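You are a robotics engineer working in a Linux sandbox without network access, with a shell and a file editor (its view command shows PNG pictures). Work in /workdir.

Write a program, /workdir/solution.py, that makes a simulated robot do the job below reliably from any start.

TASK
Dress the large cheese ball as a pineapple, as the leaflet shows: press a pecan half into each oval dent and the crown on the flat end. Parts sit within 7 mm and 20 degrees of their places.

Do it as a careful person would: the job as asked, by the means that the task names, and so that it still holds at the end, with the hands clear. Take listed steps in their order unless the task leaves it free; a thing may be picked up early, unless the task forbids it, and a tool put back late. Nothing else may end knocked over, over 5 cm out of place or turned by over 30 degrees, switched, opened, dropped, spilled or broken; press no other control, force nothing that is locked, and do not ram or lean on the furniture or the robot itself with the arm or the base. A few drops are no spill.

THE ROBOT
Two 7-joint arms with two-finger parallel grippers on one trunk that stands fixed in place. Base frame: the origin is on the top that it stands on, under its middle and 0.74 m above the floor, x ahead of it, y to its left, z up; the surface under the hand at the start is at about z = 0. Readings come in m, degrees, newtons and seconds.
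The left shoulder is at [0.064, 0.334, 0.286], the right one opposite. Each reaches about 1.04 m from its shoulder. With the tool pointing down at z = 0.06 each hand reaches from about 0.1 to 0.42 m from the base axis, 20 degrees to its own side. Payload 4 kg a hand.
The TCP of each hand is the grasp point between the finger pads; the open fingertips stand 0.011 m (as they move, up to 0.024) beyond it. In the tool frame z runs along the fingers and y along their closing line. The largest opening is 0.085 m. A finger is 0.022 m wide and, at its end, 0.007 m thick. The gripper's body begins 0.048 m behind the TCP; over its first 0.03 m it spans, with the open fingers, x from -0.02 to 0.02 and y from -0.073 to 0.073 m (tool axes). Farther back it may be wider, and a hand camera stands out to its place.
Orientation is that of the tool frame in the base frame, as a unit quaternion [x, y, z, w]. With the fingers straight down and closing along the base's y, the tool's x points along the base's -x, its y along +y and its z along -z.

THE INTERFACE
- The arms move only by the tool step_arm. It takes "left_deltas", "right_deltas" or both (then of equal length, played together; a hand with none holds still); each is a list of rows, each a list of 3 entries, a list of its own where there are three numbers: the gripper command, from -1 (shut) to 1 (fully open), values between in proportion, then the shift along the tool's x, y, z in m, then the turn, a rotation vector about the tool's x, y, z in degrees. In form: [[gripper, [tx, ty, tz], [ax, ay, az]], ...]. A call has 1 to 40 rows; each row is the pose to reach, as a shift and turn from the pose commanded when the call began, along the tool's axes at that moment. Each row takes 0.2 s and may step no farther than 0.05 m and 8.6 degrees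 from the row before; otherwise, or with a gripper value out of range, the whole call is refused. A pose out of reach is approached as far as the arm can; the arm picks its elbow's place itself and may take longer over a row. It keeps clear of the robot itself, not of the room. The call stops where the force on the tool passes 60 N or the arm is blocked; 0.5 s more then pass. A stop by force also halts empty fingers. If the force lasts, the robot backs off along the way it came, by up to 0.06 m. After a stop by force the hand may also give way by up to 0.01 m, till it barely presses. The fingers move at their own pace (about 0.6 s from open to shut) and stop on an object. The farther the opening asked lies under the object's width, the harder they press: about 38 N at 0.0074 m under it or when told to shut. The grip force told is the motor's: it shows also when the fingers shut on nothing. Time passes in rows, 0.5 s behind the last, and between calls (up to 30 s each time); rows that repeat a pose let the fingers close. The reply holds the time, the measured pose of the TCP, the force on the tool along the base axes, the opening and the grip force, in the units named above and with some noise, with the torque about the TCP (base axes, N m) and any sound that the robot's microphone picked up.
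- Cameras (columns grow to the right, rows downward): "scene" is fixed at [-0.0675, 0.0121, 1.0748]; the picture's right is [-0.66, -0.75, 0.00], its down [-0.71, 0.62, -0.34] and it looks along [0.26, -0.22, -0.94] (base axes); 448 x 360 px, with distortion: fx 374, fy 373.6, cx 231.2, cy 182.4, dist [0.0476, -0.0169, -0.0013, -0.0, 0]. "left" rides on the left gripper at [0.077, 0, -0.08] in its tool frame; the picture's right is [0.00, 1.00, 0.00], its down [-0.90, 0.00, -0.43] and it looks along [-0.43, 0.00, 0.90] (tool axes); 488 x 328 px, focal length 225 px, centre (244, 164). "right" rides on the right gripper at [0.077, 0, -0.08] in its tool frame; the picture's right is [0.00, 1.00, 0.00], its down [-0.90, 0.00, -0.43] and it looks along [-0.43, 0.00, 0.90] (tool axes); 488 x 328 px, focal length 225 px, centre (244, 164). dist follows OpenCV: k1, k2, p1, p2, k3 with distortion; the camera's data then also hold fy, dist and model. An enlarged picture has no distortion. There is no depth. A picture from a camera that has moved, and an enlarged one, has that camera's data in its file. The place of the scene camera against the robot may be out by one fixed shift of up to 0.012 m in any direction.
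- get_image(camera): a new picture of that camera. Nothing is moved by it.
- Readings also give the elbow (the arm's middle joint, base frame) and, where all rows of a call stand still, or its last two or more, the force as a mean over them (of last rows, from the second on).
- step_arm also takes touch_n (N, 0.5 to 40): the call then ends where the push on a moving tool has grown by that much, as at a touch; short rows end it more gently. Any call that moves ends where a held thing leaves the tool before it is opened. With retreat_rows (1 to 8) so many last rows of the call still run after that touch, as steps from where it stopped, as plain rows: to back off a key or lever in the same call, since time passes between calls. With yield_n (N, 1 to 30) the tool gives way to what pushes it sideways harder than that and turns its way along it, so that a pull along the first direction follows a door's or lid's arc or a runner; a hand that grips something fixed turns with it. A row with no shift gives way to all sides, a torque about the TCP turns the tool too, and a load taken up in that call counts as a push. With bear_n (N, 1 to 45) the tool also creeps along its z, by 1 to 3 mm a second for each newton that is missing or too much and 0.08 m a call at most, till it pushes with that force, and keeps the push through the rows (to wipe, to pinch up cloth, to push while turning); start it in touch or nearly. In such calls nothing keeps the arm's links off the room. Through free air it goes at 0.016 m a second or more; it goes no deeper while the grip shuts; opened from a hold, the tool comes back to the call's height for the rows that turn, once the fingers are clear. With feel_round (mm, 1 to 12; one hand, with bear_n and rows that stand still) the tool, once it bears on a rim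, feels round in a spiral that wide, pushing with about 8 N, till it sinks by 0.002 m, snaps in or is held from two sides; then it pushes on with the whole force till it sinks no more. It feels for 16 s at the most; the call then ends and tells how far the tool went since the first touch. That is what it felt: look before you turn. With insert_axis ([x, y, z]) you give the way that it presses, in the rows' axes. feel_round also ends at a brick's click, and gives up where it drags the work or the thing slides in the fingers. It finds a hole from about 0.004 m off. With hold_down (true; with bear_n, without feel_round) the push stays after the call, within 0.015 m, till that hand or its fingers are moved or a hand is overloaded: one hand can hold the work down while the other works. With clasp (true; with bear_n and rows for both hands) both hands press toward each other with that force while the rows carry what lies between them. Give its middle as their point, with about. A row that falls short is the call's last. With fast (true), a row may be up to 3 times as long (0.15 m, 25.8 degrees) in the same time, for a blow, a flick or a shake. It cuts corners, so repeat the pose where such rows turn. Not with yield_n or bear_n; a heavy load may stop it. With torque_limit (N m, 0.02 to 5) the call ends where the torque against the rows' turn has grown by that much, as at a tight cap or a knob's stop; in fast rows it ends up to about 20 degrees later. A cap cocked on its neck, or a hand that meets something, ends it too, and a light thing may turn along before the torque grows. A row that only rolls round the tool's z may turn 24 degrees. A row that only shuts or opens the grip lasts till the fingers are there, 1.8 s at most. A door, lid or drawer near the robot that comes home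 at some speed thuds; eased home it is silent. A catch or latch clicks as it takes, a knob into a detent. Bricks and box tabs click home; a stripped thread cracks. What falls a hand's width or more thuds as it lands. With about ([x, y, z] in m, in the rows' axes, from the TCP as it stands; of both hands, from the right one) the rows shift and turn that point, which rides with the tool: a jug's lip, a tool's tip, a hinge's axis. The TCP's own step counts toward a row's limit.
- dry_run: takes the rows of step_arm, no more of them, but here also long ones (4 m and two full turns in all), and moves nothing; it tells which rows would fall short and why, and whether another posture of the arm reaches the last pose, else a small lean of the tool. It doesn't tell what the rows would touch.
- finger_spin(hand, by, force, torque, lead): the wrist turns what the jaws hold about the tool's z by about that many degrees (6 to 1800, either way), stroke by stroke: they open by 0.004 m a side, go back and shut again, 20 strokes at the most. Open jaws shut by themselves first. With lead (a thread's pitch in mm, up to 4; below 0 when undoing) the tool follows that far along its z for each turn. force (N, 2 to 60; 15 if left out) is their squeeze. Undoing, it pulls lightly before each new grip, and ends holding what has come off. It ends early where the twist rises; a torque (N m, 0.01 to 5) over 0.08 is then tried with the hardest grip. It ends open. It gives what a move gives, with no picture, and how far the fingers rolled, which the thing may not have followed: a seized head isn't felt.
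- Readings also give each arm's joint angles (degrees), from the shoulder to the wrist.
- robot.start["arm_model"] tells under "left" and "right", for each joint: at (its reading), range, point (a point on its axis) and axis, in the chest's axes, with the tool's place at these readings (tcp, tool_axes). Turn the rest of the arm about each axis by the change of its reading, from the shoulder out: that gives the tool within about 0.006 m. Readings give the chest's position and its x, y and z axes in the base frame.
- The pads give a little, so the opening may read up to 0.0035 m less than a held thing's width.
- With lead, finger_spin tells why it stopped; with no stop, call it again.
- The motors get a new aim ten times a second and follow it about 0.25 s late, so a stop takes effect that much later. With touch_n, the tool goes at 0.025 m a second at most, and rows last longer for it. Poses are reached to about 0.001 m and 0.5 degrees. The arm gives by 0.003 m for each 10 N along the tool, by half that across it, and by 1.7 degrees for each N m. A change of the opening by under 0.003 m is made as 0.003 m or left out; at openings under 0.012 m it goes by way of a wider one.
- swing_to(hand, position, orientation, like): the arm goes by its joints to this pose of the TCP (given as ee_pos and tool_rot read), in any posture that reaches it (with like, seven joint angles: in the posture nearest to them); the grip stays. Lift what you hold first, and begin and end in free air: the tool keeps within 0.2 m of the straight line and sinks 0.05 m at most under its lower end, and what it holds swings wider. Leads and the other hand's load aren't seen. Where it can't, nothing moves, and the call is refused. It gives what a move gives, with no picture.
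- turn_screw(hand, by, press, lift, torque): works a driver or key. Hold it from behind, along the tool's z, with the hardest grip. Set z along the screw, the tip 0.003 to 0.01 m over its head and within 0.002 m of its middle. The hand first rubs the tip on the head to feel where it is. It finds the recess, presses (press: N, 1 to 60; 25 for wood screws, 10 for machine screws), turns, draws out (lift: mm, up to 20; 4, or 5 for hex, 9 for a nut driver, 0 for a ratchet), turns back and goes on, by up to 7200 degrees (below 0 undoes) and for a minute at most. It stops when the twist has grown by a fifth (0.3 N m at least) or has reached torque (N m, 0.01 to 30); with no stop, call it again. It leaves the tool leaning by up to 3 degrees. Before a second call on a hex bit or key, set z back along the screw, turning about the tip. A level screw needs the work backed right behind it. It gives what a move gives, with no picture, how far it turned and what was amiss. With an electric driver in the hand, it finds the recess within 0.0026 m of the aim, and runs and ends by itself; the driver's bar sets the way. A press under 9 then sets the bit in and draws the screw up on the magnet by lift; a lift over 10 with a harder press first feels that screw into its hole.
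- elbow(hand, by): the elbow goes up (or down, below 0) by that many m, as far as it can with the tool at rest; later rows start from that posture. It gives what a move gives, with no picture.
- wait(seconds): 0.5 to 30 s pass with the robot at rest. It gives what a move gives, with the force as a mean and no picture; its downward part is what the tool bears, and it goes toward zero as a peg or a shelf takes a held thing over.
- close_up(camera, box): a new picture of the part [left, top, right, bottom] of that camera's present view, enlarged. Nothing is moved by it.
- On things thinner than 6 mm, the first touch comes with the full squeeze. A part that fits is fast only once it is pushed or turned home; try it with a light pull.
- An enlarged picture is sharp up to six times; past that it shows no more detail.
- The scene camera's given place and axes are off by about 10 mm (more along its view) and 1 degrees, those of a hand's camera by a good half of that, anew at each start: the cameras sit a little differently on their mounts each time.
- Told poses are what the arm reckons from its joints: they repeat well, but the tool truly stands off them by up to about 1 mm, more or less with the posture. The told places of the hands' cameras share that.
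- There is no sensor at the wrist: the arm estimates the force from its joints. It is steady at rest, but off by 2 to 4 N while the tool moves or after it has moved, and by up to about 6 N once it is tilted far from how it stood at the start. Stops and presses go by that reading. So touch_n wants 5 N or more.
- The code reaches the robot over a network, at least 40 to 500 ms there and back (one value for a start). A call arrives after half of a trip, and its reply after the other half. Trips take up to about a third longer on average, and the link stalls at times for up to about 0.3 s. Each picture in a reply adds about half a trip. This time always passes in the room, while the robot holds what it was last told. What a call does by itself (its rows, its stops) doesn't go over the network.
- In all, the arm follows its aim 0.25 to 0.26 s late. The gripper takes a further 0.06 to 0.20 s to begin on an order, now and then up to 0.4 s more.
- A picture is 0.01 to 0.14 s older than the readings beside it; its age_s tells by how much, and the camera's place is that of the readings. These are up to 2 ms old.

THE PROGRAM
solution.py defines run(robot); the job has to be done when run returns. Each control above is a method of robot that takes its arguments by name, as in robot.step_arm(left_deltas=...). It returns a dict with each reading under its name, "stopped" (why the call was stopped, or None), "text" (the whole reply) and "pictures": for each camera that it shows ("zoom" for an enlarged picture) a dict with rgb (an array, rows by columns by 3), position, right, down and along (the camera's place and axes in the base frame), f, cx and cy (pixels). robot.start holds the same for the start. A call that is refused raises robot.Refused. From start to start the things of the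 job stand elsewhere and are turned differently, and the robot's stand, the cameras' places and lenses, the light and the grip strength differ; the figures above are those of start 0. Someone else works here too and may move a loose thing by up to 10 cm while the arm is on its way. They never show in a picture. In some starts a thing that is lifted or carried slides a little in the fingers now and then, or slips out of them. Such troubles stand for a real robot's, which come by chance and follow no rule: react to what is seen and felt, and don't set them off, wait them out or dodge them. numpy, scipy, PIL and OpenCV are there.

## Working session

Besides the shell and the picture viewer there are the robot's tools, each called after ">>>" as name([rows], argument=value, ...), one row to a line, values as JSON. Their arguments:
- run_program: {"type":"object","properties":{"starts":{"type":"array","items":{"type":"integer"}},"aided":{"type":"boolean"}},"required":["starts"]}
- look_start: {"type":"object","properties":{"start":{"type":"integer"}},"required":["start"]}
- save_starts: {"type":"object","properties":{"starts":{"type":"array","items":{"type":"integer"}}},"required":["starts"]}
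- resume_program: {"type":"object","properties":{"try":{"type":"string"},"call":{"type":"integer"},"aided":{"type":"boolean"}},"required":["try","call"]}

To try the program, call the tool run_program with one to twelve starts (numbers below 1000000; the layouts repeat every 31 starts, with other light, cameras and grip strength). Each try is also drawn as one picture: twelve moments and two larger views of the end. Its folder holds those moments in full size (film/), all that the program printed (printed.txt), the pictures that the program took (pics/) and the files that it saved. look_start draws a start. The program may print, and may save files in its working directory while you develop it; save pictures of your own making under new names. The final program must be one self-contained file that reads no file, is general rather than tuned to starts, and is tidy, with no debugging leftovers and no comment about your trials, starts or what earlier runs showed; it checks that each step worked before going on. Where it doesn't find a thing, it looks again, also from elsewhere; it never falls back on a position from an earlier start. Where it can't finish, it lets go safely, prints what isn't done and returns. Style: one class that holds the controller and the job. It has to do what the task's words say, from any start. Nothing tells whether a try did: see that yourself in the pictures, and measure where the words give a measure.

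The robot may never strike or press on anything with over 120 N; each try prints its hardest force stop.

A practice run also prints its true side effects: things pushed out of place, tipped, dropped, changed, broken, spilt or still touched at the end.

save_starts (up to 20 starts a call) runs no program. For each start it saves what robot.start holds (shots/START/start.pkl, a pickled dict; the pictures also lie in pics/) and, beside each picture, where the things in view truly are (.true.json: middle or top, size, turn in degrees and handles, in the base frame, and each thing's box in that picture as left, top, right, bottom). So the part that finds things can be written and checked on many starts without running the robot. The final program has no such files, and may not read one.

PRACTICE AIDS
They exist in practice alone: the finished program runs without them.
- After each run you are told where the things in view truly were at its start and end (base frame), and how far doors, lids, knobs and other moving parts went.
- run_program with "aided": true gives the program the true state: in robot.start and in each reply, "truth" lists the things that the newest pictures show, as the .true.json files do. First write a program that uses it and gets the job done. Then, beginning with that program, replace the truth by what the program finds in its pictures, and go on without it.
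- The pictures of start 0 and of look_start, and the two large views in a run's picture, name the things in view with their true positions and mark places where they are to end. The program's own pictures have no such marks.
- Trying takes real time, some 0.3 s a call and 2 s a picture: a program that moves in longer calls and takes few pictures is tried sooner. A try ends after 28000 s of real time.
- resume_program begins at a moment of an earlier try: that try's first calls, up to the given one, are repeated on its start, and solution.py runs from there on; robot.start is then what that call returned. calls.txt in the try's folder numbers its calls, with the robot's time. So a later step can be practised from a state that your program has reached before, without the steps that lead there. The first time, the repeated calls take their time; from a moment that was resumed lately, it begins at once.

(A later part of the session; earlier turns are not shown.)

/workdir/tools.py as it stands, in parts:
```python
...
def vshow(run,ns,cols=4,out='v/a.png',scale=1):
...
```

>>> run_program(starts=[0,3,5,9,13,14,21,26], aided=true)

```text
start 0: the program ran to its end; ended at 1034 s after 611 calls; force stops 0; side effects: none; picture: runs/057_start0/film.png
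truly, at the start (base frame, m): large cheese ball middle [0.361, -0.223, 0.029], turned -92.0 degrees; pecan half middle [0.399, -0.002, 0.005], turned -148.0 degrees; pecan half middle [0.337, -0.458, 0.013], turned 23.0 degrees; pecan half middle [0.371, 0.065, 0.009], turned -85.0 degrees; pecan half middle [0.166, -0.213, 0.005], turned -157.0 degrees; pecan half middle [0.448, 0.013, 0.005], turned 107.0 degrees; pecan half middle [0.503, -0.594, 0.005], turned -155.0 degrees; pecan half middle [0.415, 0.065, 0.005], turned 32.0 degrees; pecan half middle [0.504, -0.276, 0.005], turned -28.0 degrees; pecan half middle [0.359, 0.248, 0.005], turned 56.0 degrees; pecan half middle [0.5, -0.023, 0.005], turned 40.0 degrees; pecan half middle [0.188, -0.01, 0.005], turned 31.0 degrees; pecan half middle [0.37, -0.524, 0.013], turned -26.0 degrees; pineapple crown middle [0.498, -0.497, 0.05], turned 180.0 degrees; pecan board middle [0.344, -0.548, 0.004], turned -99.0 degrees; leaflet middle [0.636, -0.21, 0.133], turned -90.0 degrees
truly, at the end (base frame, m): large cheese ball middle [0.361, -0.223, 0.029], turned -92.0 degrees; pecan half middle [0.399, -0.002, 0.005], turned -148.0 degrees; pecan half middle [0.337, -0.458, 0.013], turned 23.0 degrees; pecan half middle [0.31, -0.194, 0.045], turned -91.0 degrees; pecan half middle [0.166, -0.213, 0.005], turned -157.0 degrees; pecan half middle [0.448, 0.013, 0.005], turned 107.0 degrees; pecan half middle [0.1, -0.16, 0.005], turned -44.0 degrees; pecan half middle [0.414, -0.198, 0.045], turned -93.0 degrees; pecan half middle [0.504, -0.276, 0.005], turned -28.0 degrees; pecan half middle [0.312, -0.153, 0.043], turned -98.0 degrees; pecan half middle [0.127, -0.407, 0.005], turned -128.0 degrees;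 pecan half middle [0.5, -0.023, 0.005], turned 40.0 degrees; pecan half middle [0.416, -0.156, 0.042], turned -86.0 degrees; pecan half middle [0.442, -0.205, 0.013], turned 84.0 degrees; pineapple crown middle [0.498, -0.497, 0.05], turned 180.0 degrees; pecan board middle [0.287, 0.124, 0.004], turned -92.0 degrees

start 3: the program ran to its end; ended at 859 s after 411 calls; force stops 0; side effects: none; picture: runs/057_start3/film.png
truly, at the start (base frame, m): large cheese ball middle [0.275, -0.21, 0.029], turned -90.0 degrees; pecan half middle [0.127, -0.085, 0.005], turned -48.0 degrees; pecan half middle [0.297, -0.562, 0.013], turned 124.0 degrees; pecan half middle [0.144, 0.249, 0.009], turned 103.0 degrees; pecan half middle [0.227, -0.501, 0.013], turned 154.0 degrees; pecan half middle [-0.001, -0.396, 0.005], turned -12.0 degrees; pecan half middle [0.419, 0.07, 0.005], turned -153.0 degrees; pecan half middle [0.119, -0.27, 0.005], turned -87.0 degrees; pecan half middle [0.161, 0.043, 0.009], turned 0.0 degrees; pecan half middle [0.315, 0.008, 0.005], turned -7.0 degrees; pecan half middle [0.405, -0.422, 0.005], turned 156.0 degrees; pecan half middle [0.47, 0.063, 0.005], turned 96.0 degrees; pecan half middle [0.41, -0.233, 0.005], turned 31.0 degrees; pineapple crown middle [0.498, -0.555, 0.05], turned -20.0 degrees; leaflet middle [0.544, -0.21, 0.133], turned -91.0 degrees; pecan board middle [0.222, -0.542, 0.004], turned -93.0 degrees
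truly, at the end (base frame, m): large cheese ball middle [0.275, -0.21, 0.029], turned -90.0 degrees; pecan half middle [0.127, -0.085, 0.005], turned -48.0 degrees; pecan half middle [0.297, -0.562, 0.013], turned 124.0 degrees; pecan half middle [0.223, -0.14, 0.042], turned -95.0 degrees; pecan half middle [0.227, -0.501, 0.013], turned 154.0 degrees; pecan half middle [-0.001, -0.396, 0.005], turned -12.0 degrees; pecan half middle [0.119, -0.27, 0.005], turned -87.0 degrees; pecan half middle [0.161, 0.043, 0.009], turned 0.0 degrees; pecan half middle [-0.02, -0.159, 0.005], turned 0.0 degrees; pecan half middle [0.315, 0.008, 0.005], turned -7.0 degrees; pecan half middle [0.405, -0.422, 0.005], turned 156.0 degrees; pecan half middle [0.193, -0.142, 0.015], turned -90.0 degrees; pecan half middle [0.41, -0.233, 0.005], turned 31.0 degrees; pineapple crown middle [0.498, -0.555, 0.05], turned -20.0 degrees; pecan board middle [0.17, 0.144, 0.004], turned -91.0 degrees; leaflet middle [0.544, -0.21, 0.133], turned -91.0 degrees

start 5: the program ran to its end; ended at 833 s after 538 calls; force stops 0; side effects: none; picture: runs/057_start5/film.png
truly, at the start (base frame, m): large cheese ball middle [0.191, 0.047, 0.029], turned -88.0 degrees; pecan half middle [0.397, 0.115, 0.005], turned 16.0 degrees; pecan half middle [0.275, -0.314, 0.013], turned 171.0 degrees; pecan half middle [0.317, 0.323, 0.013], turned -179.0 degrees; pecan half middle [0.315, -0.233, 0.009], turned 11.0 degrees; pecan half middle [0.27, 0.48, 0.013], turned 152.0 degrees; pecan half middle [0.374, -0.342, 0.005], turned 9.0 degrees; pecan half middle [0.398, 0.067, 0.005], turned -23.0 degrees; pecan half middle [0.357, -0.045, 0.005], turned -118.0 degrees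; pecan half middle [0.233, 0.443, 0.013], turned 178.0 degrees; pecan half middle [0.395, -0.11, 0.005], turned 6.0 degrees; pecan half middle [0.348, 0.18, 0.005], turned -99.0 degrees; pecan half middle [0.174, -0.291, 0.013], turned 14.0 degrees; pecan half middle [0.315, 0.438, 0.013], turned 1.0 degrees; pecan half middle [0.382, -0.226, 0.005], turned 88.0 degrees; pineapple crown middle [0.265, -0.459, 0.05], turned 65.0 degrees
truly, at the end (base frame, m): large cheese ball middle [0.192, 0.047, 0.029], turned -88.0 degrees; pecan half middle [0.397, 0.115, 0.005], turned 16.0 degrees; pecan half middle [0.136, 0.113, 0.042], turned -94.0 degrees; pecan half middle [0.317, 0.323, 0.013], turned -179.0 degrees; pecan half middle [0.315, -0.233, 0.009], turned 11.0 degrees; pecan half middle [0.242, 0.119, 0.042], turned -82.0 degrees; pecan half middle [0.374, -0.342, 0.005], turned 9.0 degrees; pecan half middle [0.398, 0.067, 0.005], turned -23.0 degrees; pecan half middle [0.357, -0.045, 0.005], turned -118.0 degrees; pecan half middle [0.233, 0.443, 0.013], turned 178.0 degrees; pecan half middle [0.395, -0.11, 0.005], turned 6.0 degrees; pecan half middle [0.348, 0.18, 0.005], turned -99.0 degrees; pecan half middle [0.315, 0.438, 0.013], turned 1.0 degrees; pecan half middle [0.382, -0.226, 0.005], turned 88.0 degrees; pineapple crown middle [0.265, -0.459, 0.05], turned 65.0 degrees; pecan board middle [0.243, 0.396, 0.004], turned -95.0 degrees

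start 9: the program ran to its end; ended at 988 s after 580 calls; force stops 0; side effects: dress pecan6 is still touched; picture: runs/057_start9/film.png
truly, at the start (base frame, m): large cheese ball middle [0.275, -0.21, 0.029], turned -90.0 degrees; pecan half middle [0.113, -0.148, 0.005], turned 123.0 degrees; pecan half middle [0.058, -0.533, 0.005], turned -80.0 degrees; pecan half middle [0.119, -0.202, 0.005], turned 125.0 degrees; pecan half middle [0.258, -0.618, 0.011], turned -137.0 degrees; pecan half middle [0.344, 0.048, 0.005], turned 76.0 degrees; pecan half middle [0.132, -0.577, 0.005], turned 143.0 degrees; pecan half middle [0.079, 0.191, 0.005], turned -92.0 degrees; pecan half middle [-0.02, -0.307, 0.005], turned -64.0 degrees; pecan half middle [0.051, -0.152, 0.005], turned 89.0 degrees; pecan half middle [0.289, -0.681, 0.005], turned 25.0 degrees; pecan half middle [0.249, 0.06, 0.013], turned -146.0 degrees; pecan half middle [0.047, -0.205, 0.005], turned 161.0 degrees; pecan half middle [0.462, 0.037, 0.005], turned 8.0 degrees; pecan half middle [0.184, -0.452, 0.013], turned 79.0 degrees; pineapple crown middle [0.391, -0.575, 0.05], turned 20.0 degrees
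truly, at the end (base frame, m): large cheese ball middle [0.275, -0.21, 0.029], turned -90.0 degrees; pecan half middle [0.113, -0.148, 0.005], turned 123.0 degrees; pecan half middle [0.058, -0.533, 0.005], turned -80.0 degrees; pecan half middle [0.119, -0.202, 0.005], turned 125.0 degrees; pecan half middle [0.258, -0.618, 0.011], turned -137.0 degrees; pecan half middle [0.344, 0.048, 0.005], turned 76.0 degrees; pecan half middle [0.132, -0.577, 0.005], turned 143.0 degrees; pecan half middle [0.102, 0.097, 0.092], turned 121.0 degrees; pecan half middle [-0.02, -0.307, 0.005], turned -64.0 degrees; pecan half middle [0.051, -0.152, 0.005], turned 89.0 degrees; pecan half middle [0.355, -0.138, 0.015], turned 94.0 degrees; pecan half middle [0.249, 0.06, 0.013], turned -146.0 degrees; pecan half middle [0.047, -0.205, 0.005], turned 161.0 degrees; pecan half middle [0.184, -0.452, 0.013], turned 79.0 degrees; pineapple crown middle [0.391, -0.575, 0.05], turned 20.0 degrees; pecan board middle [0.213, 0.082, 0.004], turned -89.0 degrees

start 13: the program ran to its end; ended at 832 s after 402 calls; force stops 0; side effects: dress pecan7 is still touched; picture: runs/057_start13/film.png
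truly, at the start (base frame, m): large cheese ball middle [0.326, -0.184, 0.029], turned -145.0 degrees; pecan half middle [0.224, 0.013, 0.005], turned -96.0 degrees; pecan half middle [0.684, -0.318, 0.005], turned 87.0 degrees; pecan half middle [0.304, 0.079, 0.005], turned -12.0 degrees; pecan half middle [0.522, -0.351, 0.013], turned -60.0 degrees; pecan half middle [0.175, -0.012, 0.005], turned 11.0 degrees; pecan half middle [0.365, -0.397, 0.005], turned -118.0 degrees; pecan half middle [-0.098, 0.107, 0.005], turned 176.0 degrees; pecan half middle [0.415, -0.556, 0.005], turned 123.0 degrees; pecan half middle [0.269, 0.184, 0.005], turned -174.0 degrees; pecan half middle [0.336, -0.439, 0.005], turned -154.0 degrees; pecan half middle [0.055, -0.122, 0.005], turned -126.0 degrees; pecan half middle [0.453, -0.513, 0.005], turned -152.0 degrees; pecan half middle [0.042, 0.167, 0.013], turned -176.0 degrees; pecan half middle [0.597, -0.228, 0.005], turned -11.0 degrees; pineapple crown middle [0.679, -0.164, 0.05], turned 127.0 degrees
truly, at the end (base frame, m): large cheese ball middle [0.326, -0.184, 0.029], turned -145.0 degrees; pecan half middle [0.224, 0.013, 0.005], turned -96.0 degrees; pecan half middle [0.684, -0.318, 0.005], turned 87.0 degrees; pecan half middle [0.304, 0.079, 0.005], turned -12.0 degrees; pecan half middle [0.522, -0.351, 0.013], turned -60.0 degrees; pecan half middle [0.175, -0.012, 0.005], turned 11.0 degrees; pecan half middle [0.365, -0.397, 0.005], turned -118.0 degrees; pecan half middle [-0.098, 0.107, 0.005], turned 176.0 degrees; pecan half middle [0.325, -0.522, 0.074], turned 77.0 degrees; pecan half middle [0.269, 0.184, 0.005], turned -174.0 degrees; pecan half middle [0.336, -0.439, 0.005], turned -154.0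 degrees; pecan half middle [0.055, -0.122, 0.005], turned -126.0 degrees; pecan half middle [0.453, -0.513, 0.005], turned -152.0 degrees; pecan half middle [0.042, 0.167, 0.013], turned -176.0 degrees; pecan half middle [0.597, -0.228, 0.005], turned -11.0 degrees; pineapple crown middle [0.679, -0.164, 0.05], turned 127.0 degrees

start 14: the program ran to its end; ended at 1106 s after 677 calls; force stops 0; side effects: none; picture: runs/057_start14/film.png
truly, at the start (base frame, m): large cheese ball middle [0.401, -0.231, 0.029], turned -89.0 degrees; pecan half middle [0.193, -0.153, 0.005], turned -12.0 degrees; pecan half middle [0.247, -0.282, 0.005], turned -18.0 degrees; pecan half middle [0.257, -0.097, 0.005], turned -130.0 degrees; pecan half middle [0.471, -0.455, 0.005], turned 40.0 degrees; pecan half middle [0.48, 0.021, 0.005], turned -71.0 degrees; pecan half middle [0.337, -0.491, 0.013], turned 165.0 degrees; pecan half middle [0.34, 0.181, 0.01], turned 52.0 degrees; pecan half middle [0.615, -0.51, 0.005], turned -28.0 degrees; pecan half middle [0.22, 0.03, 0.013], turned 30.0 degrees; pecan half middle [0.34, 0.272, 0.005], turned -150.0 degrees; pecan half middle [0.311, 0.118, 0.013], turned -131.0 degrees; pecan half middle [0.399, -0.621, 0.013], turned -178.0 degrees; pineapple crown middle [0.551, -0.449, 0.05], turned -80.0 degrees; leaflet middle [0.632, -0.175, 0.133], turned -95.0 degrees; pecan board middle [0.345, -0.542, 0.004], turned -89.0 degrees
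truly, at the end (base frame, m): large cheese ball middle [0.401, -0.231, 0.029], turned -89.0 degrees; pecan half middle [0.193, -0.153, 0.005], turned -12.0 degrees; pecan half middle [0.247, -0.282, 0.005], turned -18.0 degrees; pecan half middle [0.257, -0.097, 0.005], turned -130.0 degrees; pecan half middle [0.347, -0.164, 0.042], turned -95.0 degrees; pecan half middle [0.22, 0.03, 0.013], turned 30.0 degrees; pecan half middle [0.348, -0.206, 0.045], turned 92.0 degrees; pecan half middle [0.461, -0.155, 0.034], turned -83.0 degrees; pecan half middle [0.311, 0.118, 0.013], turned -131.0 degrees; pecan half middle [0.453, -0.203, 0.045], turned -91.0 degrees; pineapple crown middle [0.551, -0.449, 0.05], turned -80.0 degrees; pecan board middle [0.285, 0.091, 0.004], turned -111.0 degrees

start 21: the program ran to its end; ended at 823 s after 402 calls; force stops 0; side effects: none; picture: runs/057_start21/film.png
truly, at the start (base frame, m): large cheese ball middle [0.344, -0.152, 0.029], turned -93.0 degrees; pecan half middle [0.136, -0.121, 0.005], turned 143.0 degrees; pecan half middle [0.201, 0.128, 0.013], turned -120.0 degrees; pecan half middle [0.346, -0.417, 0.013], turned 97.0 degrees; pecan half middle [0.21, 0.289, 0.009], turned 98.0 degrees; pecan half middle [0.182, -0.355, 0.005], turned 32.0 degrees; pecan half middle [0.517, 0.121, 0.005], turned 15.0 degrees; pecan half middle [0.321, -0.55, 0.013], turned -21.0 degrees; pecan half middle [0.141, -0.181, 0.005], turned 26.0 degrees; pecan half middle [0.356, -0.5, 0.013], turned -132.0 degrees; pecan half middle [0.127, -0.051, 0.005], turned -85.0 degrees; pecan half middle [0.345, 0.328, 0.005], turned 147.0 degrees; pecan half middle [0.415, -0.393, 0.005], turned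 166.0 degrees; pineapple crown middle [0.579, -0.482, 0.05], turned -143.0 degrees; leaflet middle [0.577, -0.193, 0.133], turned -89.0 degrees; pecan board middle [0.29, -0.48, 0.004], turned -90.0 degrees
truly, at the end (base frame, m): large cheese ball middle [0.344, -0.152, 0.029], turned -93.0 degrees; pecan half middle [0.136, -0.121, 0.005], turned 143.0 degrees; pecan half middle [0.124, -0.517, 0.005], turned -179.0 degrees; pecan half middle [0.201, 0.128, 0.013], turned -120.0 degrees; pecan half middle [0.346, -0.417, 0.013], turned 97.0 degrees; pecan half middle [0.293, -0.124, 0.045], turned -92.0 degrees; pecan half middle [0.5, 0.16, 0.005], turned 1.0 degrees; pecan half middle [0.321, -0.55, 0.013], turned -21.0 degrees; pecan half middle [0.141, -0.181, 0.005], turned 26.0 degrees; pecan half middle [0.356, -0.5, 0.013], turned -132.0 degrees; pecan half middle [0.127, -0.051, 0.005], turned -85.0 degrees; pecan half middle [0.244, -0.656, 0.005], turned 132.0 degrees; pecan half middle [0.059, -0.161, 0.005], turned -1.0 degrees; pecan half middle [0.415, -0.393, 0.005], turned 166.0 degrees; pineapple crown middle [0.579, -0.482, 0.05], turned -143.0 degrees; pecan board middle [0.206, 0.183, 0.004], turned -82.0 degrees

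start 26: the program ran to its end; ended at 1041 s after 610 calls; force stops 0; side effects: none; picture: runs/057_start26/film.png
truly, at the start (base frame, m): large cheese ball middle [0.272, -0.049, 0.029], turned 15.0 degrees; pecan half middle [0.429, 0.201, 0.005], turned -79.0 degrees; pecan half middle [0.319, -0.409, 0.013], turned 9.0 degrees; pecan half middle [0.491, 0.134, 0.005], turned -170.0 degrees; pecan half middle [0.417, -0.319, 0.005], turned -128.0 degrees; pecan half middle [0.272, 0.152, 0.013], turned 162.0 degrees; pecan half middle [0.36, -0.453, 0.013], turned -143.0 degrees; pecan half middle [0.384, 0.209, 0.013], turned 77.0 degrees; pecan half middle [0.551, -0.328, 0.005], turned -126.0 degrees; pecan half middle [0.179, 0.318, 0.005], turned -51.0 degrees; pecan half middle [0.47, -0.373, 0.005], turned -158.0 degrees; pecan half middle [0.512, -0.131, 0.005], turned 149.0 degrees; pecan half middle [0.391, -0.233, 0.005], turned 161.0 degrees; pecan half middle [0.345, 0.251, 0.013], turned -126.0 degrees; pecan half middle [0.47, -0.48, 0.005], turned 70.0 degrees; pineapple crown middle [0.615, -0.425, 0.05], turned -8.0 degrees
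truly, at the end (base frame, m): large cheese ball middle [0.273, -0.05, 0.029], turned 16.0 degrees; pecan half middle [0.429, 0.201, 0.005], turned -79.0 degrees; pecan half middle [0.319, -0.409, 0.013], turned 9.0 degrees; pecan half middle [0.491, 0.134, 0.005], turned -170.0 degrees; pecan half middle [0.272, 0.152, 0.013], turned 162.0 degrees; pecan half middle [0.183, -0.013, 0.035], turned -152.0 degrees; pecan half middle [0.384, 0.209, 0.013], turned 77.0 degrees; pecan half middle [0.179, 0.318, 0.005], turned -51.0 degrees; pecan half middle [0.47, -0.373, 0.005], turned -158.0 degrees; pecan half middle [0.512, -0.131, 0.005], turned 149.0 degrees; pecan half middle [0.345, 0.251, 0.013], turned -126.0 degrees; pecan half middle [0.26, -0.108, 0.046], turned 18.0 degrees; pineapple crown middle [0.615, -0.425, 0.05], turned -8.0 degrees; pecan board middle [0.308, 0.218, 0.004], turned -84.0 degrees; leaflet middle [0.645, -0.066, 0.133], turned -91.0 degrees; pecan board middle [0.332, -0.457, 0.004], turned -88.0 degrees
```

```bash
cd /workdir; for d in runs/057_start*; do echo $d; grep -h "EPISODE\|MON dropped" $d/log.txt | cut -c1-200; grep -h "Setback" $d/log.txt | cut -c1-70 | sort | uniq -c | sort -rn | tr '\n' ';'; echo; done
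```

```text
runs/057_start0
[105 c57 p24] MON dropped 12  | [-74.  81.  15.] yaw 12 tilt 148
[350 c200 p69] EPISODE 12 True 245
[436 c256 p93] MON dropped 10  | [-22.  61.  39.] yaw 0 tilt 35 | [-68.  52.  42.] yaw 6 tilt 39 | [-20.  80.  13.] yaw -9 tilt 177
[555 c336 p122] EPISODE 10 True 119
[597 c364 p133] MON dropped 13  | [-26.  52.  45.] yaw 0 tilt 35 | [-66. -61.  36.] yaw -5 tilt 39 | [-68.  52.  42.] yaw 6 tilt 39 | [-20.  80.  13.] yaw -8 tilt 178
[704 c433 p153] EPISODE 13 True 106
[775 c480 p169] MON dropped 11  | [-23. -63.  38.] yaw 0 tilt 35 | [-26.  52.  45.] yaw 0 tilt 35 | [-67. -52.  43.] yaw -5 tilt 39 | [-68.  52.  42.] yaw 6 tilt 39 | [-20.  80.  13.] yaw -6 tilt 178
[1033 c608 p204] EPISODE 11 True 258
      3 Setback: its shape is not seen clearly.;      3 Setback: it slipped out of the fingers.;      1 Setback: it is not under the hand.;
runs/057_start13
[123 c62 p24] MON dropped 12  | [-69.  81.  15.] yaw 11 tilt 151
[826 c399 p132] EPISODE 12 False 703
      4 Setback: its shape is not seen clearly.;      2 Setback: there is no bare spot within reach.;      2 Setback: no loose pecan is seen.;      1 Setback: it slipped out of the fingers.;
runs/057_start14
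[72 c45 p20] MON dropped 11  | [-21. -61.  39.] yaw 2 tilt 35
[167 c112 p39] EPISODE 11 True 95
[231 c159 p55] MON dropped 10  | [-25. -53.  45.] yaw 0 tilt 35 | [-22.  86.  15.] yaw 2 tilt 153
[483 c316 p91] EPISODE 10 True 252
[521 c344 p102] MON dropped 13  | [-70. -60.  35.] yaw -5 tilt 39 | [-25. -53.  45.] yaw 0 tilt 35 | [-26.  52.  45.] yaw -2 tilt 35
[624 c405 p119] EPISODE 13 True 103
[674 c439 p133] MON dropped 12  | [-67. -53.  42.] yaw -6 tilt 39 | [-25. -53.  45.] yaw 0 tilt 35 | [-73.  61.  34.] yaw 5 tilt 39 | [-26.  52.  45.] yaw -2 tilt 35
[1105 c674 p224] EPISODE 12 False 431
      4 Setback: it is not where it was seen.;      2 Setback: no loose pecan is seen.;
runs/057_start21
[95 c50 p24] MON dropped 13  | [-72. -81.  15.] yaw -8 tilt 150
[582 c269 p94] EPISODE 13 False 487
[694 c329 p113] MON dropped 11  | [-26. -62.  39.] yaw -1 tilt 35
[821 c399 p132] EPISODE 11 True 127
      4 Setback: it is not under the hand.;      2 Setback: its shape is not seen clearly.;      1 Setback: no grip fits the pecan.;
runs/057_start26
[99 c54 p24] MON dropped 11  | [-34. -86.  15.] yaw -13 tilt 153
[717 c410 p134] EPISODE 11 True 618
[750 c435 p145] MON dropped 12  | [-74.  59.  35.] yaw 11 tilt 39 | [-27. -54.  46.] yaw 1 tilt 35
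[1039 c606 p224] EPISODE 12 False 289
      9 Setback: it is not where it was seen.;      3 Setback: it is not under the hand.;      1 Setback: no loose pecan is seen.;
runs/057_start3
[112 c52 p24] MON dropped 10  | [-28.  63.  38.] yaw 0 tilt 35
[564 c272 p93] EPISODE 10 False 452
[630 c301 p104] MON dropped 13  | [-67. -82.  15.] yaw 0 tilt 154
[856 c408 p138] EPISODE 13 True 226
      2 Setback: its shape is not seen clearly.;      1 Setback: the pecan does not lie well in its dent.;      1 Setback: nowhere to park the right arm.;      1 Setback: no grip fits the pecan.;      1 Setback: it is not under the hand.;
runs/057_start5
[95 c51 p22] MON dropped 12  | [-70.  62.  35.] yaw 4 tilt 39
[329 c213 p81] EPISODE 12 True 234
[388 c253 p99] MON dropped 11  | [-16. -88.  15.] yaw -2 tilt 147 | [-70.  53.  42.] yaw 5 tilt 39
[664 c426 p137] EPISODE 11 False 276
[698 c453 p148] MON dropped 13  | [-72. -81.  15.] yaw -14 tilt 151 | [-70.  53.  42.] yaw 5 tilt 39
[832 c535 p170] EPISODE 13 True 134
      2 Setback: it is not where it was seen.;      1 Setback: it is not under the hand.;
runs/057_start9
[91 c52 p22] MON dropped 11  | [-28. -63.  38.] yaw 0 tilt 35
[360 c223 p72] EPISODE 11 False 269
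[395 c250 p83] MON dropped 12  | [-69.  62.  35.] yaw 6 tilt 39
[987 c577 p199] EPISODE 12 False 592
      7 Setback: it is not where it was seen.;      2 Setback: it slipped out of the fingers.;      1 Setback: the fingers closed on nothing.;      1 Setback: no grip fits the pecan.;
```

```bash
cd /workdir && for s in 3 9; do echo == $s; awk '/MON dropped/{p=1} p' runs/057_start$s/log.txt | grep -v "match\|fit \[\|recover dev\|park\|lifted\|look_further\|=== dent\|locate_pl" | cut -c1-175 | head -60; done
```

```text
== 3
[112 c52 p24] MON dropped 10  | [-28.  63.  38.] yaw 0 tilt 35
[132 c62 p30] inspect pecan [ 0.338 -0.181  0.037] hints 1
[146 c69 p34]    -> [ 0.3383 -0.1809  0.0384] yaw 89 tilt 31 flat False mis 0.59 [0.051 0.116 0.131] true ([0.338, -0.181, 0.038], 89.0, 35)
[146 c69 p34] take right cost 0.0 gap 0.0060 w 0.0181 tilt 31 clear 0.045 
[160 c76 p35] put_down
[171 c82 p35]    at [0.34   0.12   0.0928]
[171 c82 p35] inspect pecan [0.34  0.12  0.006] hints 1
[178 c87 p38]    -> [0.3396 0.1198 0.0045] yaw 134 tilt 0 flat True mis 0.22 [0.102 0.093] true ([0.34, 0.12, 0.005], 135.0, 0)
[178 c87 p38] take right cost 0.0 gap 0.0060 w 0.0181 tilt 0 clear 0.060 
[213 c105 p40]    press right True lean 0 F0 0.1 4.4:-0.1 1.7:0.6 1.8:0.6 0.9:-0.8 -0.4:-0.2 -0.4:-0.3 -0.7:2.6
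[216 c108 p42]    lay_in 10 True [-1.2  1.7] [-1.2  2.5] w 0.0199
[220 c111 p43]    in 10 False  TRUE err [-2. 46. -5.] yaw 14 tilt 123
Setback: the pecan does not lie well in its dent.
[235 c120 p49] inspect pecan [ 0.365 -0.182  0.008] hints 1
[248 c127 p53]    -> [ 0.3601 -0.1819  0.0131] yaw 103 tilt 180 flat True mis 0.78 [0.011 0.027 0.031] true ([0.36, -0.182, 0.015], 103.0, 159)
[248 c127 p53] take left cost 4.4 gap 0.0030 w 0.0306 tilt 15 clear 0.027 
[274 c138 p54] put_down
[287 c147 p60] put_down
[302 c153 p60]    at [ 0.0112 -0.16    0.0938]
[302 c153 p60] inspect pecan [ 0.02  -0.16   0.006] hints 1
[319 c162 p64]    -> [ 0.0221 -0.1601  0.0046] yaw 90 tilt 180 flat True mis 0.45 [0.013 0.077 0.029] true ([0.021, -0.16, 0.005], 90.0, 180)
[319 c162 p64] take left cost 0.0 gap 0.0060 w 0.0181 tilt 0 clear 0.020 
[341 c172 p65] put_down
[356 c179 p65]    at [0.18   0.     0.0928]
[356 c179 p65] inspect pecan [0.18  0.    0.006] hints 1
[362 c184 p68]    -> [ 0.1801 -0.0004  0.0044] yaw 46 tilt 180 flat True mis 0.24 [0.017 0.027] true ([0.179, 0.0, 0.005], 45.0, 180)
[362 c184 p68] take left cost 0.0 gap 0.0060 w 0.0181 tilt 0 clear 0.024 
[378 c191 p69] put_down
[392 c198 p69]    at [-0.02   -0.16    0.0928]
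[392 c198 p69] inspect pecan [-0.02  -0.16   0.006] hints 1
Setback: its shape is not seen clearly.
[405 c206 p73] inspect pecan [-0.019 -0.161  0.008] hints 1
[414 c212 p76]    -> [-0.0194 -0.1601  0.0044] yaw -0 tilt 180 flat True mis 0.39 [0.034 0.025] true ([-0.02, -0.159, 0.005], 0.0, 180)
[414 c212 p76] take left cost 4.3 gap 0.0060 w 0.0181 tilt 65 clear 0.008 
Setback: it is not under the hand.
[528 c259 p89] inspect pecan [-0.018 -0.158  0.008] hints 1
Setback: its shape is not seen clearly.
[564 c272 p93] EPISODE 10 False 452
[564 c275 p96] MON end 
[564 c275 p96] inspect pecan [0.459 0.057 0.008] hints 11
[593 c283 p99]    -> [0.4698 0.0627 0.0043] yaw 96 tilt 0 flat True mis 0.27 [0.085 0.106] true ([0.47, 0.063, 0.005], 96.0, 0)
[593 c283 p99] take left cost 0.0 gap 0.0060 w 0.0181 tilt 4 clear 0.026 
[630 c301 p104] MON dropped 13  | [-67. -82.  15.] yaw 0 tilt 154
[657 c316 p112] inspect pecan [ 0.192 -0.138  0.008] hints 1
[677 c326 p116]    -> [ 0.1941 -0.1432  0.0141] yaw 91 tilt 163 flat False mis 0.44 [0.029 0.015 0.05 ] true ([0.193, -0.142, 0.015], -90.0, 154)
Setback: no grip fits the pecan.
[692 c335 p122] inspect pecan [0.189 0.241 0.008] hints 2
[704 c341 p125]    -> [0.1876 0.2311 0.0125] yaw -49 tilt 0 flat True mis 0.25 [0.102 0.107] true ([0.187, 0.232, 0.013], -48.0, 0)
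[704 c341 p125] inspect pecan [0.143 0.247 0.008] hints 3
[718 c348 p129]    -> [0.1439 0.2485 0.0093] yaw -76 tilt 21 flat False mis 0.30 [0.127 0.098 0.058] true ([0.144, 0.249, 0.009], 103.0, 21)
[718 c348 p129] take right cost 2.0 gap 0.0060 w 0.0181 tilt 10 clear 0.026 
[749 c360 p130] put_down
[767 c367 p130]    at [ 0.1151 -0.1849  0.0889]
[767 c367 p130] inspect pecan [ 0.1   -0.2    0.006] hints 3
[774 c372 p133]    -> [ 0.0995 -0.2009  0.0044] yaw 44 tilt 0 flat True mis 0.24 [0.106 0.074] true ([0.1, -0.201, 0.005], -135.0, 0)
[774 c372 p133] take left cost 0.0 gap 0.0060 w 0.0181 tilt 4 clear 0.006 
[848 c402 p135]    press left True lean 4 F0 1.1 1.4:0.5 1.3:0.6 0.2:-0.0 -0.4:0.8 -0.5:2.7 -0.5:2.5 -0.5:5.6
[852 c405 p137]    lay_in 13 True [ 0.7 -0.7] [ 0.6 -1.1] w 0.0211
[856 c408 p138]    in 13 True err [ 0.9 -1.   0. ] yaw 1 mis 0.19 gr 0.116 TRUE err [-2. -1. -0.] yaw 1 tilt -1
[856 c408 p138] EPISODE 13 True 226
== 9
[91 c52 p22] MON dropped 11  | [-28. -63.  38.] yaw 0 tilt 35
[101 c60 p26] inspect pecan [ 0.195 -0.186  0.008] hints 1
[113 c69 p30]    -> [ 0.2117 -0.1797  0.0394] yaw 90 tilt 38 flat False mis 0.27 [0.129 0.106 0.1  ] true ([0.212, -0.181, 0.038], 90.0, 35)
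[113 c69 p30] take left cost 0.0 gap 0.0060 w 0.0181 tilt 38 clear 0.022 
Setback: it slipped out of the fingers.
[144 c90 p37] inspect pecan [ 0.187 -0.177  0.008] hints 1
[158 c98 p41]    -> [ 0.1924 -0.1777  0.0158] yaw 71 tilt 137 flat False mis 1.11 [0.013 0.047 0.026] true ([0.191, -0.177, 0.015], 76.0, 159)
Setback: no grip fits the pecan.
[158 c98 p41] inspect pecan [ 0.191 -0.178  0.008] hints 1
[175 c107 p45]    -> [ 0.191  -0.1775  0.0155] yaw 76 tilt 158 flat False mis 0.46 [0.016 0.021 0.013] true ([0.191, -0.177, 0.015], 76.0, 159)
[175 c107 p45] take left cost 3.3 gap 0.0060 w 0.0306 tilt 22 clear 0.018 
[188 c114 p46] put_down
[201 c122 p46]    at [0.491 0.08  0.092]
[201 c122 p46] inspect pecan [0.5   0.08  0.006] hints 1
[206 c127 p49]    -> [0.5007 0.0793 0.0044] yaw 89 tilt 180 flat True mis 0.25 [0.011 0.028] true ([0.5, 0.08, 0.005], 90.0, 180)
[206 c127 p49] take left cost 4.3 gap 0.0060 w 0.0181 tilt 65 clear 0.008 
[226 c136 p50] put_down
[242 c144 p50]    at [0.46   0.1532 0.0795]
[242 c144 p50] inspect pecan [0.46  0.2   0.006] hints 1
[249 c149 p53]    -> [0.4621 0.184  0.0047] yaw 111 tilt 0 flat True mis 0.23 [0.107 0.122] true ([0.462, 0.185, 0.005], -70.0, 0)
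[249 c149 p53] take left cost 0.0 gap 0.0060 w 0.0181 tilt 0 clear 0.060 
  SWING DEVIATES call 157 left from [ 19.6  32.4  -0.5 107.2   0.7  40.7  49.1] like [ 91.9  41.8   1.3  89.1  42.1  56.9 137.1] got [ 67.5  45.2  -3.8  81.9  26.5  67.9 120.5
Setback: it slipped out of the fingers.
[272 c165 p59] inspect pecan [0.408 0.002 0.008] hints 1
[278 c170 p62]    -> [0.4056 0.0029 0.0046] yaw 24 tilt 180 flat True mis 0.20 [0.014 0.03 ] true ([0.406, 0.003, 0.005], -155.0, 180)
[278 c170 p62] take left cost 0.0 gap 0.0060 w 0.0181 tilt 0 clear 0.030 
[290 c177 p63] put_down
[299 c183 p63]    at [0.38   0.12   0.0928]
[299 c183 p63] inspect pecan [0.38  0.12  0.006] hints 1
[310 c191 p67]    -> [0.3801 0.1194 0.0067] yaw 90 tilt 14 flat False mis 0.44 [0.013 0.079 0.102] true ([0.38, 0.12, 0.005], -90.0, 180)
[310 c191 p67] take left cost 1.5 gap 0.0060 w 0.0306 tilt 14 clear 0.060 
[324 c199 p68] put_down
[334 c205 p68]    at [0.46  0.12  0.092]
[334 c205 p68] inspect pecan [0.46  0.12  0.006] hints 1
[338 c210 p71]    -> [0.4588 0.1199 0.0045] yaw 134 tilt 180 flat True mis 0.16 [0.013 0.03 ] true ([0.459, 0.12, 0.005], -46.0, 180)
[338 c210 p71] take left cost 0.0 gap 0.0060 w 0.0181 tilt 0 clear 0.060 
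[351 c217 p72] put_down
[360 c223 p72]    at [0.38   0.16   0.0928]
[360 c223 p72] EPISODE 11 False 269
[360 c226 p75] MON end 
[360 c226 p75] inspect pecan [ 0.284 -0.689  0.008] hints 12
[372 c233 p78]    -> [ 0.2892 -0.6815  0.0045] yaw 24 tilt 0 flat True mis 0.21 [0.136 0.118] true ([0.289, -0.681, 0.005], 25.0, 0)
[372 c233 p78] take right cost 0.0 gap 0.0060 w 0.0181 tilt 0 clear 0.060 
[395 c250 p83] MON dropped 12  | [-69.  62.  35.] yaw 6 tilt 39
[468 c291 p99] inspect pecan [ 0.352 -0.139  0.008] hints 1
Setback: it is not where it was seen.
[481 c303 p106] inspect pecan [ 0.367 -0.137  0.008] hints 1
Setback: it is not where it was seen.
[494 c315 p113] inspect pecan [ 0.364 -0.126  0.008] hints 1
Setback: it is not where it was seen.
[642 c394 p140] inspect pecan [ 0.335 -0.14   0.035] hints 1
Setback: it is not where it was seen.
[724 c439 p157] inspect pecan [ 0.355 -0.154  0.008] hints 1
Setback: it is not where it was seen.
[831 c493 p175]    route right 3 4.9s [ 63.  28. -45. 112.  26.  27. -63.] [  93.   25.  -94.  130.   16.   57. -137.]
[920 c530 p184] inspect pecan [0.1   0.099 0.008] hints 1
[926 c536 p187]    -> [0.1    0.1011 0.0046] yaw 84 tilt 0 flat True mis 0.21 [0.144 0.076] true ([0.1, 0.101, 0.005], -96.0, 0)
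[926 c536 p187] take right cost 0.0 gap 0.0060 w 0.0181 tilt 0 clear 0.019 
[952 c549 p189]    press right True lean 0 F0 6.7 8.5:-1.7 8.2:1.7
[970 c562 p191]    lay_in 12 None [-5.1  3.4] [0.5 8.1] w 0.0099
```

```bash
cd /workdir && python3 - <<'E'
from tools import *
vshow('057_start9',[99,100,101,102,103,104,105,106,107],cols=3,out='v/a.png',scale=.8)
E
for s in 14 26 21; do echo == $s; awk '/MON dropped/{p=1} p' runs/057_start$s/log.txt | grep -v "match\|fit \[\|recover dev\|park\|lifted\|look_further\|=== dent\|locate_pl\|press\|   at" | cut -c1-165 | head -52; done
```

```text
== 14
[72 c45 p20] MON dropped 11  | [-21. -61.  39.] yaw 2 tilt 35
[88 c56 p26] inspect pecan [ 0.341 -0.213  0.038] hints 1
[98 c64 p30]    -> [ 0.3401 -0.2113  0.0395] yaw 94 tilt 31 flat False mis 0.20 [0.106 0.124 0.071] true ([0.34, -0.21, 0.039], 94.0, 35)
[98 c64 p30] take left cost 0.0 gap 0.0060 w 0.0181 tilt 31 clear 0.038 
[111 c72 p31] put_down
[123 c79 p31] inspect pecan [0.46  0.12  0.006] hints 1
[130 c85 p34]    -> [0.46   0.1198 0.0047] yaw -0 tilt 0 flat True mis 0.30 [0.111 0.091] true ([0.459, 0.12, 0.005], 180.0, 0)
[130 c85 p34] take left cost 0.0 gap 0.0060 w 0.0181 tilt 0 clear 0.060 
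[165 c109 p38]    lay_in 11 True [ 2.1 -2.1] [ 2.1 -2.4] w 0.0203
[167 c112 p39]    in 11 True err [ 0.3 -2.2  0. ] yaw 1 mis 0.19 gr 0.147 TRUE err [ 1. -2. -0.] yaw -0 tilt -1
[167 c112 p39] EPISODE 11 True 95
[167 c115 p42] MON end  | [-25. -53.  45.] yaw 0 tilt 35
[167 c115 p42] inspect pecan [0.34  0.179 0.008] hints 10
[179 c123 p46]    -> [0.3402 0.1807 0.0094] yaw 52 tilt 21 flat False mis 0.25 [0.142 0.129 0.099] true ([0.34, 0.181, 0.01], 52.0, 21)
[179 c123 p46] take left cost 0.0 gap 0.0060 w 0.0181 tilt 21 clear 0.061 
[189 c130 p47] put_down
[198 c136 p47] inspect pecan [ 0.402 -0.639  0.008] hints 11
[210 c143 p50]    -> [ 0.3991 -0.6215  0.0126] yaw -178 tilt 0 flat True mis 0.26 [0.146 0.138] true ([0.399, -0.621, 0.013], -178.0, 0)
[210 c143 p50] take right cost 0.0 gap 0.0060 w 0.0181 tilt 4 clear 0.067 
[231 c159 p55] MON dropped 10  | [-25. -53.  45.] yaw 0 tilt 35 | [-22.  86.  15.] yaw 2 tilt 153
[242 c168 p61] inspect pecan [ 0.484 -0.202  0.008] hints 1
[253 c177 p65]    -> [ 0.4868 -0.2061  0.0128] yaw 97 tilt 180 flat True mis 0.51 [0.039 0.031 0.024] true ([0.487, -0.206, 0.015], -86.0, 153)
[253 c177 p65] take right cost 3.5 gap 0.0060 w 0.0306 tilt 15 clear 0.027 
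[266 c185 p66] put_down
[278 c192 p66] inspect pecan [0.38  0.32  0.006] hints 1
[292 c201 p70]    -> [0.3842 0.3207 0.0042] yaw 88 tilt 180 flat True mis 0.56 [0.014 0.047 0.026] true ([0.384, 0.321, 0.005], -92.0, 180)
[292 c201 p70] take left cost 0.0 gap 0.0060 w 0.0181 tilt 0 clear 0.060 
[313 c212 p71] put_down
[323 c218 p71] inspect pecan [0.46  0.32  0.006] hints 1
[328 c223 p74]    -> [0.4603 0.3199 0.0044] yaw 45 tilt 180 flat True mis 0.21 [0.013 0.023] true ([0.46, 0.32, 0.005], -135.0, 180)
[328 c223 p74] take left cost 0.0 gap 0.0060 w 0.0181 tilt 0 clear 0.060 
[339 c230 p75] put_down
[347 c236 p75] inspect pecan [0.54  0.2   0.006] hints 1
[353 c241 p78]    -> [0.5412 0.1994 0.0045] yaw 45 tilt 180 flat True mis 0.21 [0.013 0.025] true ([0.541, 0.199, 0.005], -135.0, 180)
[353 c241 p78] take left cost 0.0 gap 0.0060 w 0.0181 tilt 0 clear 0.060 
[364 c248 p79] put_down
[375 c254 p79] inspect pecan [0.5   0.28  0.006] hints 1
[381 c259 p82]    -> [0.5002 0.2803 0.0045] yaw 136 tilt 180 flat True mis 0.18 [0.014 0.028] true ([0.501, 0.28, 0.005], -45.0, 180)
[381 c259 p82] take left cost 4.3 gap 0.0060 w 0.0181 tilt 65 clear 0.008 
[382 c260 p82]    route left 4 3.2s [  8.  39.  35. 103. -52.  69. -36.] [-86.  94. -66. 136. 144.  14. -37.]
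[408 c271 p83] put_down
[432 c281 p83] inspect pecan [0.38  0.24  0.006] hints 1
[438 c286 p86]    -> [0.3807 0.2579 0.0046] yaw 95 tilt 0 flat True mis 0.26 [0.101 0.114] true ([0.381, 0.258, 0.005], -86.0, 0)
[438 c286 p86] take right cost 0.0 gap 0.0060 w 0.0181 tilt 4 clear 0.059 
[481 c313 p90]    lay_in 10 True [4.5 2.6] [4.6 2.7] w 0.0203
[483 c316 p91]    in 10 True err [0.7 2.  0. ] yaw -1 mis 0.36 gr 0.175 TRUE err [-1.  2. -0.] yaw -1 tilt -1
[483 c316 p91] EPISODE 10 True 252
[483 c319 p94] MON end  | [-25. -53.  45.] yaw 0 tilt 35 | [-26.  52.  45.] yaw -2 tilt 35
[483 c319 p94] inspect pecan [0.46  0.2   0.006] hints 10
[492 c325 p97]    -> [0.4602 0.2001 0.0045] yaw 45 tilt 0 flat True mis 0.19 [0.142 0.147] true ([0.46, 0.2, 0.005], 45.0, 0)
[492 c325 p97] take left cost 0.0 gap 0.0060 w 0.0181 tilt 0 clear 0.060 
[521 c344 p102] MON dropped 13  | [-70. -60.  35.] yaw -5 tilt 39 | [-25. -53.  45.] yaw 0 tilt 35 | [-26.  52.  45.] yaw -2 tilt 35
== 26
[99 c54 p24] MON dropped 11  | [-34. -86.  15.] yaw -13 tilt 153
[114 c64 p30] inspect pecan [ 0.267 -0.137  0.008] hints 1
[133 c72 p33]    -> [ 0.2638 -0.1398  0.0126] yaw -175 tilt 180 flat True mis 0.33 [0.033 0.018] true ([0.263, -0.141, 0.015], -177.0, 153)
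[133 c72 p33] take right cost 4.4 gap 0.0030 w 0.0306 tilt 15 clear 0.026 
Setback: it is not under the hand.
Setback: no loose pecan is seen.
[354 c183 p69] inspect pecan [ 0.253 -0.107  0.047] hints 1
Setback: it is not where it was seen.
[366 c194 p76] inspect pecan [ 0.539 -0.294  0.008] hints 3
Setback: it is not where it was seen.
[370 c196 p77] inspect pecan [ 0.273 -0.148  0.008] hints 1
[384 c205 p82]    -> [ 0.2633 -0.1398  0.0132] yaw 6 tilt 180 flat True mis 0.43 [0.021 0.035 0.017] true ([0.263, -0.141, 0.015], -177.0, 153)
[384 c205 p82] take right cost 3.5 gap 0.0060 w 0.0306 tilt 15 clear 0.027 
Setback: it is not under the hand.
[476 c256 p103] inspect pecan [ 0.259 -0.142  0.008] hints 1
[491 c265 p107]    -> [ 0.2639 -0.1415  0.0141] yaw 3 tilt 154 flat False mis 0.30 [0.019 0.028 0.024] true ([0.263, -0.141, 0.015], -177.0, 153)
[491 c265 p107] take left cost 4.3 gap 0.0060 w 0.0306 tilt 26 clear 0.019 
[506 c273 p108] put_down
[518 c280 p108] inspect pecan [ 0.3   -0.24   0.006] hints 1
[524 c285 p111]    -> [ 0.2998 -0.2398  0.0045] yaw 44 tilt 180 flat True mis 0.29 [0.013 0.025] true ([0.3, -0.239, 0.005], -136.0, 180)
[524 c285 p111] take left cost 4.3 gap 0.0060 w 0.0181 tilt 65 clear 0.008 
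[546 c294 p112] put_down
[564 c302 p112] inspect pecan [ 0.38  -0.16   0.006] hints 1
[572 c308 p115]    -> [ 0.3902 -0.1442  0.0047] yaw 48 tilt 0 flat True mis 0.30 [0.124 0.1  ] true ([0.39, -0.144, 0.005], -132.0, 0)
[572 c308 p115] take right cost 0.0 gap 0.0060 w 0.0181 tilt 0 clear 0.052 
[630 c346 p125]    lay_in 11 False [ 0.7 -2.1] [ 0.4 -4.6] w 0.0168
[652 c362 p127]    lay_in 11 False [ 0.5 -2.4] [ 0.4 -4.7] w 0.0168
[672 c377 p129]    lay_in 11 False [ 0.7 -2.6] [ 0.4 -4.5] w 0.0168
[696 c394 p131]    lay_in 11 False [-0.4 -1.6] [-1.2 -4. ] w 0.0168
[714 c407 p133]    lay_in 11 True [-0.4 -2.1] [-0.5 -1.7] w 0.0211
[717 c410 p134]    in 11 True err [-1.9 -2.8  0. ] yaw 2 mis 0.38 gr 0.180 TRUE err [-3. -1.  0.] yaw 1 tilt -1
[717 c410 p134] EPISODE 11 True 618
[717 c413 p137] MON end  | [-27. -54.  46.] yaw 1 tilt 35
[717 c413 p137] inspect pecan [ 0.359 -0.456  0.008] hints 10
[724 c418 p140]    -> [ 0.3617 -0.4526  0.0126] yaw 39 tilt 0 flat True mis 0.29 [0.104 0.124] true ([0.36, -0.453, 0.013], -143.0, 0)
[724 c418 p140] take right cost 0.0 gap 0.0060 w 0.0181 tilt 0 clear 0.068 
[750 c435 p145] MON dropped 12  | [-74.  59.  35.] yaw 11 tilt 39 | [-27. -54.  46.] yaw 1 tilt 35
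  SWING DEVIATES call 450 left from [-23.5  -7.1  45.5 102.1   5.2  82.9 -96.7] like [ 24.8  -4.3   1.1 101.7   0.1  82.7 -88.7] got [-23.5  -7.1  45.5 102.1   5.2  
swing refused: it found no way there; nothing moved
[837 c484 p165] inspect pecan [ 0.253 -0.115  0.038] hints 2
Setback: it is not where it was seen.
[861 c498 p172] inspect pecan [ 0.181 -0.016  0.035] hints 1
Setback: it is not where it was seen.
[876 c510 p179] inspect pecan [ 0.411 -0.29   0.008] hints 4
Setback: it is not where it was seen.
[880 c512 p180] inspect pecan [ 0.183 -0.014  0.034] hints 1
Setback: it is not where it was seen.
[893 c523 p187] inspect pecan [ 0.464 -0.351  0.008] hints 2
Setback: it is not where it was seen.
[901 c527 p189] inspect pecan [ 0.189 -0.014  0.038] hints 1
Setback: it is not where it was seen.
[914 c538 p196] inspect pecan [ 0.417 -0.296  0.008] hints 3
== 21
[95 c50 p24] MON dropped 13  | [-72. -81.  15.] yaw -8 tilt 150
[120 c63 p32] inspect pecan [ 0.264 -0.077  0.008] hints 1
[132 c70 p36]    -> [ 0.2676 -0.0734  0.0156] yaw 80 tilt 155 flat False mis 0.20 [0.044 0.014 0.021] true ([0.267, -0.074, 0.015], 79.0, 150)
[132 c70 p36] take left cost 2.4 gap 0.0060 w 0.0306 tilt 25 clear 0.013 
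[146 c77 p37] put_down
[157 c83 p37] inspect pecan [ 0.06  -0.16   0.006] hints 1
Setback: its shape is not seen clearly.
[172 c91 p41] inspect pecan [ 0.06  -0.161  0.008] hints 1
[182 c98 p44]    -> [ 0.0597 -0.1617  0.0044] yaw -180 tilt 180 flat True mis 0.34 [0.036 0.014] true ([0.059, -0.161, 0.005], -1.0, 180)
[182 c98 p44] take right cost 4.3 gap 0.0060 w 0.0181 tilt 65 clear 0.007 
Setback: it is not under the hand.
[200 c107 p46] inspect pecan [ 0.068 -0.161  0.008] hints 1
[221 c116 p49]    -> [ 0.0605 -0.1617 -0.003 ] yaw 4 tilt 150 flat False mis 0.65 [0.019 0.022] true ([0.059, -0.161, 0.005], -1.0, 180)
Setback: no grip fits the pecan.
[307 c148 p59] inspect pecan [ 0.057 -0.154  0.008] hints 1
Setback: its shape is not seen clearly.
  SWING DEVIATES call 207 right from [  86.1  -16.3  -29.3  111.1   15.5   81.9 -162.5] like [104.6   0.1  11.8  88.1  35.   67.7 -89.4] got [ 89.5   0.6  -3.5  87.7
[484 c223 p79] inspect pecan [ 0.058 -0.16   0.008] hints 1
[497 c231 p82]    -> [ 0.0599 -0.1616  0.0045] yaw -1 tilt 180 flat True mis 0.21 [0.024 0.022] true ([0.059, -0.161, 0.005], -1.0, 180)
[497 c231 p82] take right cost 4.3 gap 0.0060 w 0.0181 tilt 65 clear 0.007 
Setback: it is not under the hand.
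[522 c240 p84] inspect pecan [ 0.068 -0.161  0.008] hints 1
[537 c248 p87]    -> [ 0.0583 -0.1608  0.0043] yaw -1 tilt 180 flat True mis 0.25 [0.022 0.01 ] true ([0.059, -0.161, 0.005], -1.0, 180)
[537 c248 p87] take left cost 0.0 gap 0.0060 w 0.0181 tilt 0 clear 0.046 
Setback: it is not under the hand.
[570 c261 p89] inspect pecan [ 0.065 -0.162  0.008] hints 1
[579 c266 p92]    -> [ 0.0596 -0.1613  0.0045] yaw -0 tilt 180 flat True mis 0.29 [0.013 0.034] true ([0.059, -0.161, 0.005], -1.0, 180)
[579 c266 p92] take left cost 0.0 gap 0.0060 w 0.0181 tilt 0 clear 0.046 
Setback: it is not under the hand.
[582 c269 p94] EPISODE 13 False 487
[582 c272 p97] MON end 
[582 c272 p97] inspect pecan [0.208 0.287 0.008] hints 13
[595 c280 p101]    -> [0.2095 0.2894 0.0097] yaw 98 tilt 22 flat False mis 0.25 [0.131 0.089 0.129] true ([0.21, 0.289, 0.009], 98.0, 20)
[595 c280 p101] take right cost 1.0 gap 0.0060 w 0.0181 tilt 7 clear 0.028 
[599 c281 p101]    route right 4 4.1s [160. -18. -70. 100. -17.  87. 117.] [ 80.  65.  12.  37. -10.  86.  25.]
[624 c291 p102] put_down
[641 c299 p102] inspect pecan [0.195 0.119 0.008] hints 13
[651 c305 p105]    -> [0.2005 0.1284 0.0125] yaw 61 tilt 0 flat True mis 0.24 [0.131 0.07 ] true ([0.201, 0.128, 0.013], -120.0, 0)
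[651 c305 p105] inspect pecan [0.512 0.103 0.008] hints 13
[660 c310 p108]    -> [0.5163 0.1211 0.0045] yaw -165 tilt 0 flat True mis 0.21 [0.093 0.132] true ([0.517, 0.121, 0.005], 15.0, 0)
[660 c310 p108] take left cost 0.0 gap 0.0060 w 0.0181 tilt 0 clear 0.033 
[694 c329 p113] MON dropped 11  | [-26. -62.  39.] yaw -1 tilt 35
[707 c338 p119] inspect pecan [ 0.285 -0.12   0.039] hints 1
[723 c347 p123]    -> [ 0.2843 -0.1207  0.0392] yaw -93 tilt 34 flat False mis 0.33 [0.095 0.118 0.114] true ([0.284, -0.121, 0.039], -94.0, 35)
[723 c347 p123] take left cost 0.0 gap 0.0060 w 0.0181 tilt 34 clear 0.053 
[737 c354 p124] put_down
[750 c361 p124] inspect pecan [ 0.185 -0.353  0.008] hints 2
[768 c371 p127]    -> [ 0.183  -0.3546  0.0046] yaw 33 tilt 0 flat True mis 0.26 [0.108 0.136] true ([0.182, -0.355, 0.005], 32.0, 0)
[768 c371 p127] take left cost 0.0 gap 0.0060 w 0.0181 tilt 0 clear 0.005 
[818 c396 p131]    lay_in 11 True [ 1.  -0.7] [ 1.3 -1.3] w 0.0212
[821 c399 p132]    in 11 True err [ 0.4 -1.7  0. ] yaw 1 mis 0.18 gr 0.135 TRUE err [ 0. -2. -0.] yaw -0 tilt -1
[821 c399 p132] EPISODE 11 True 127
```

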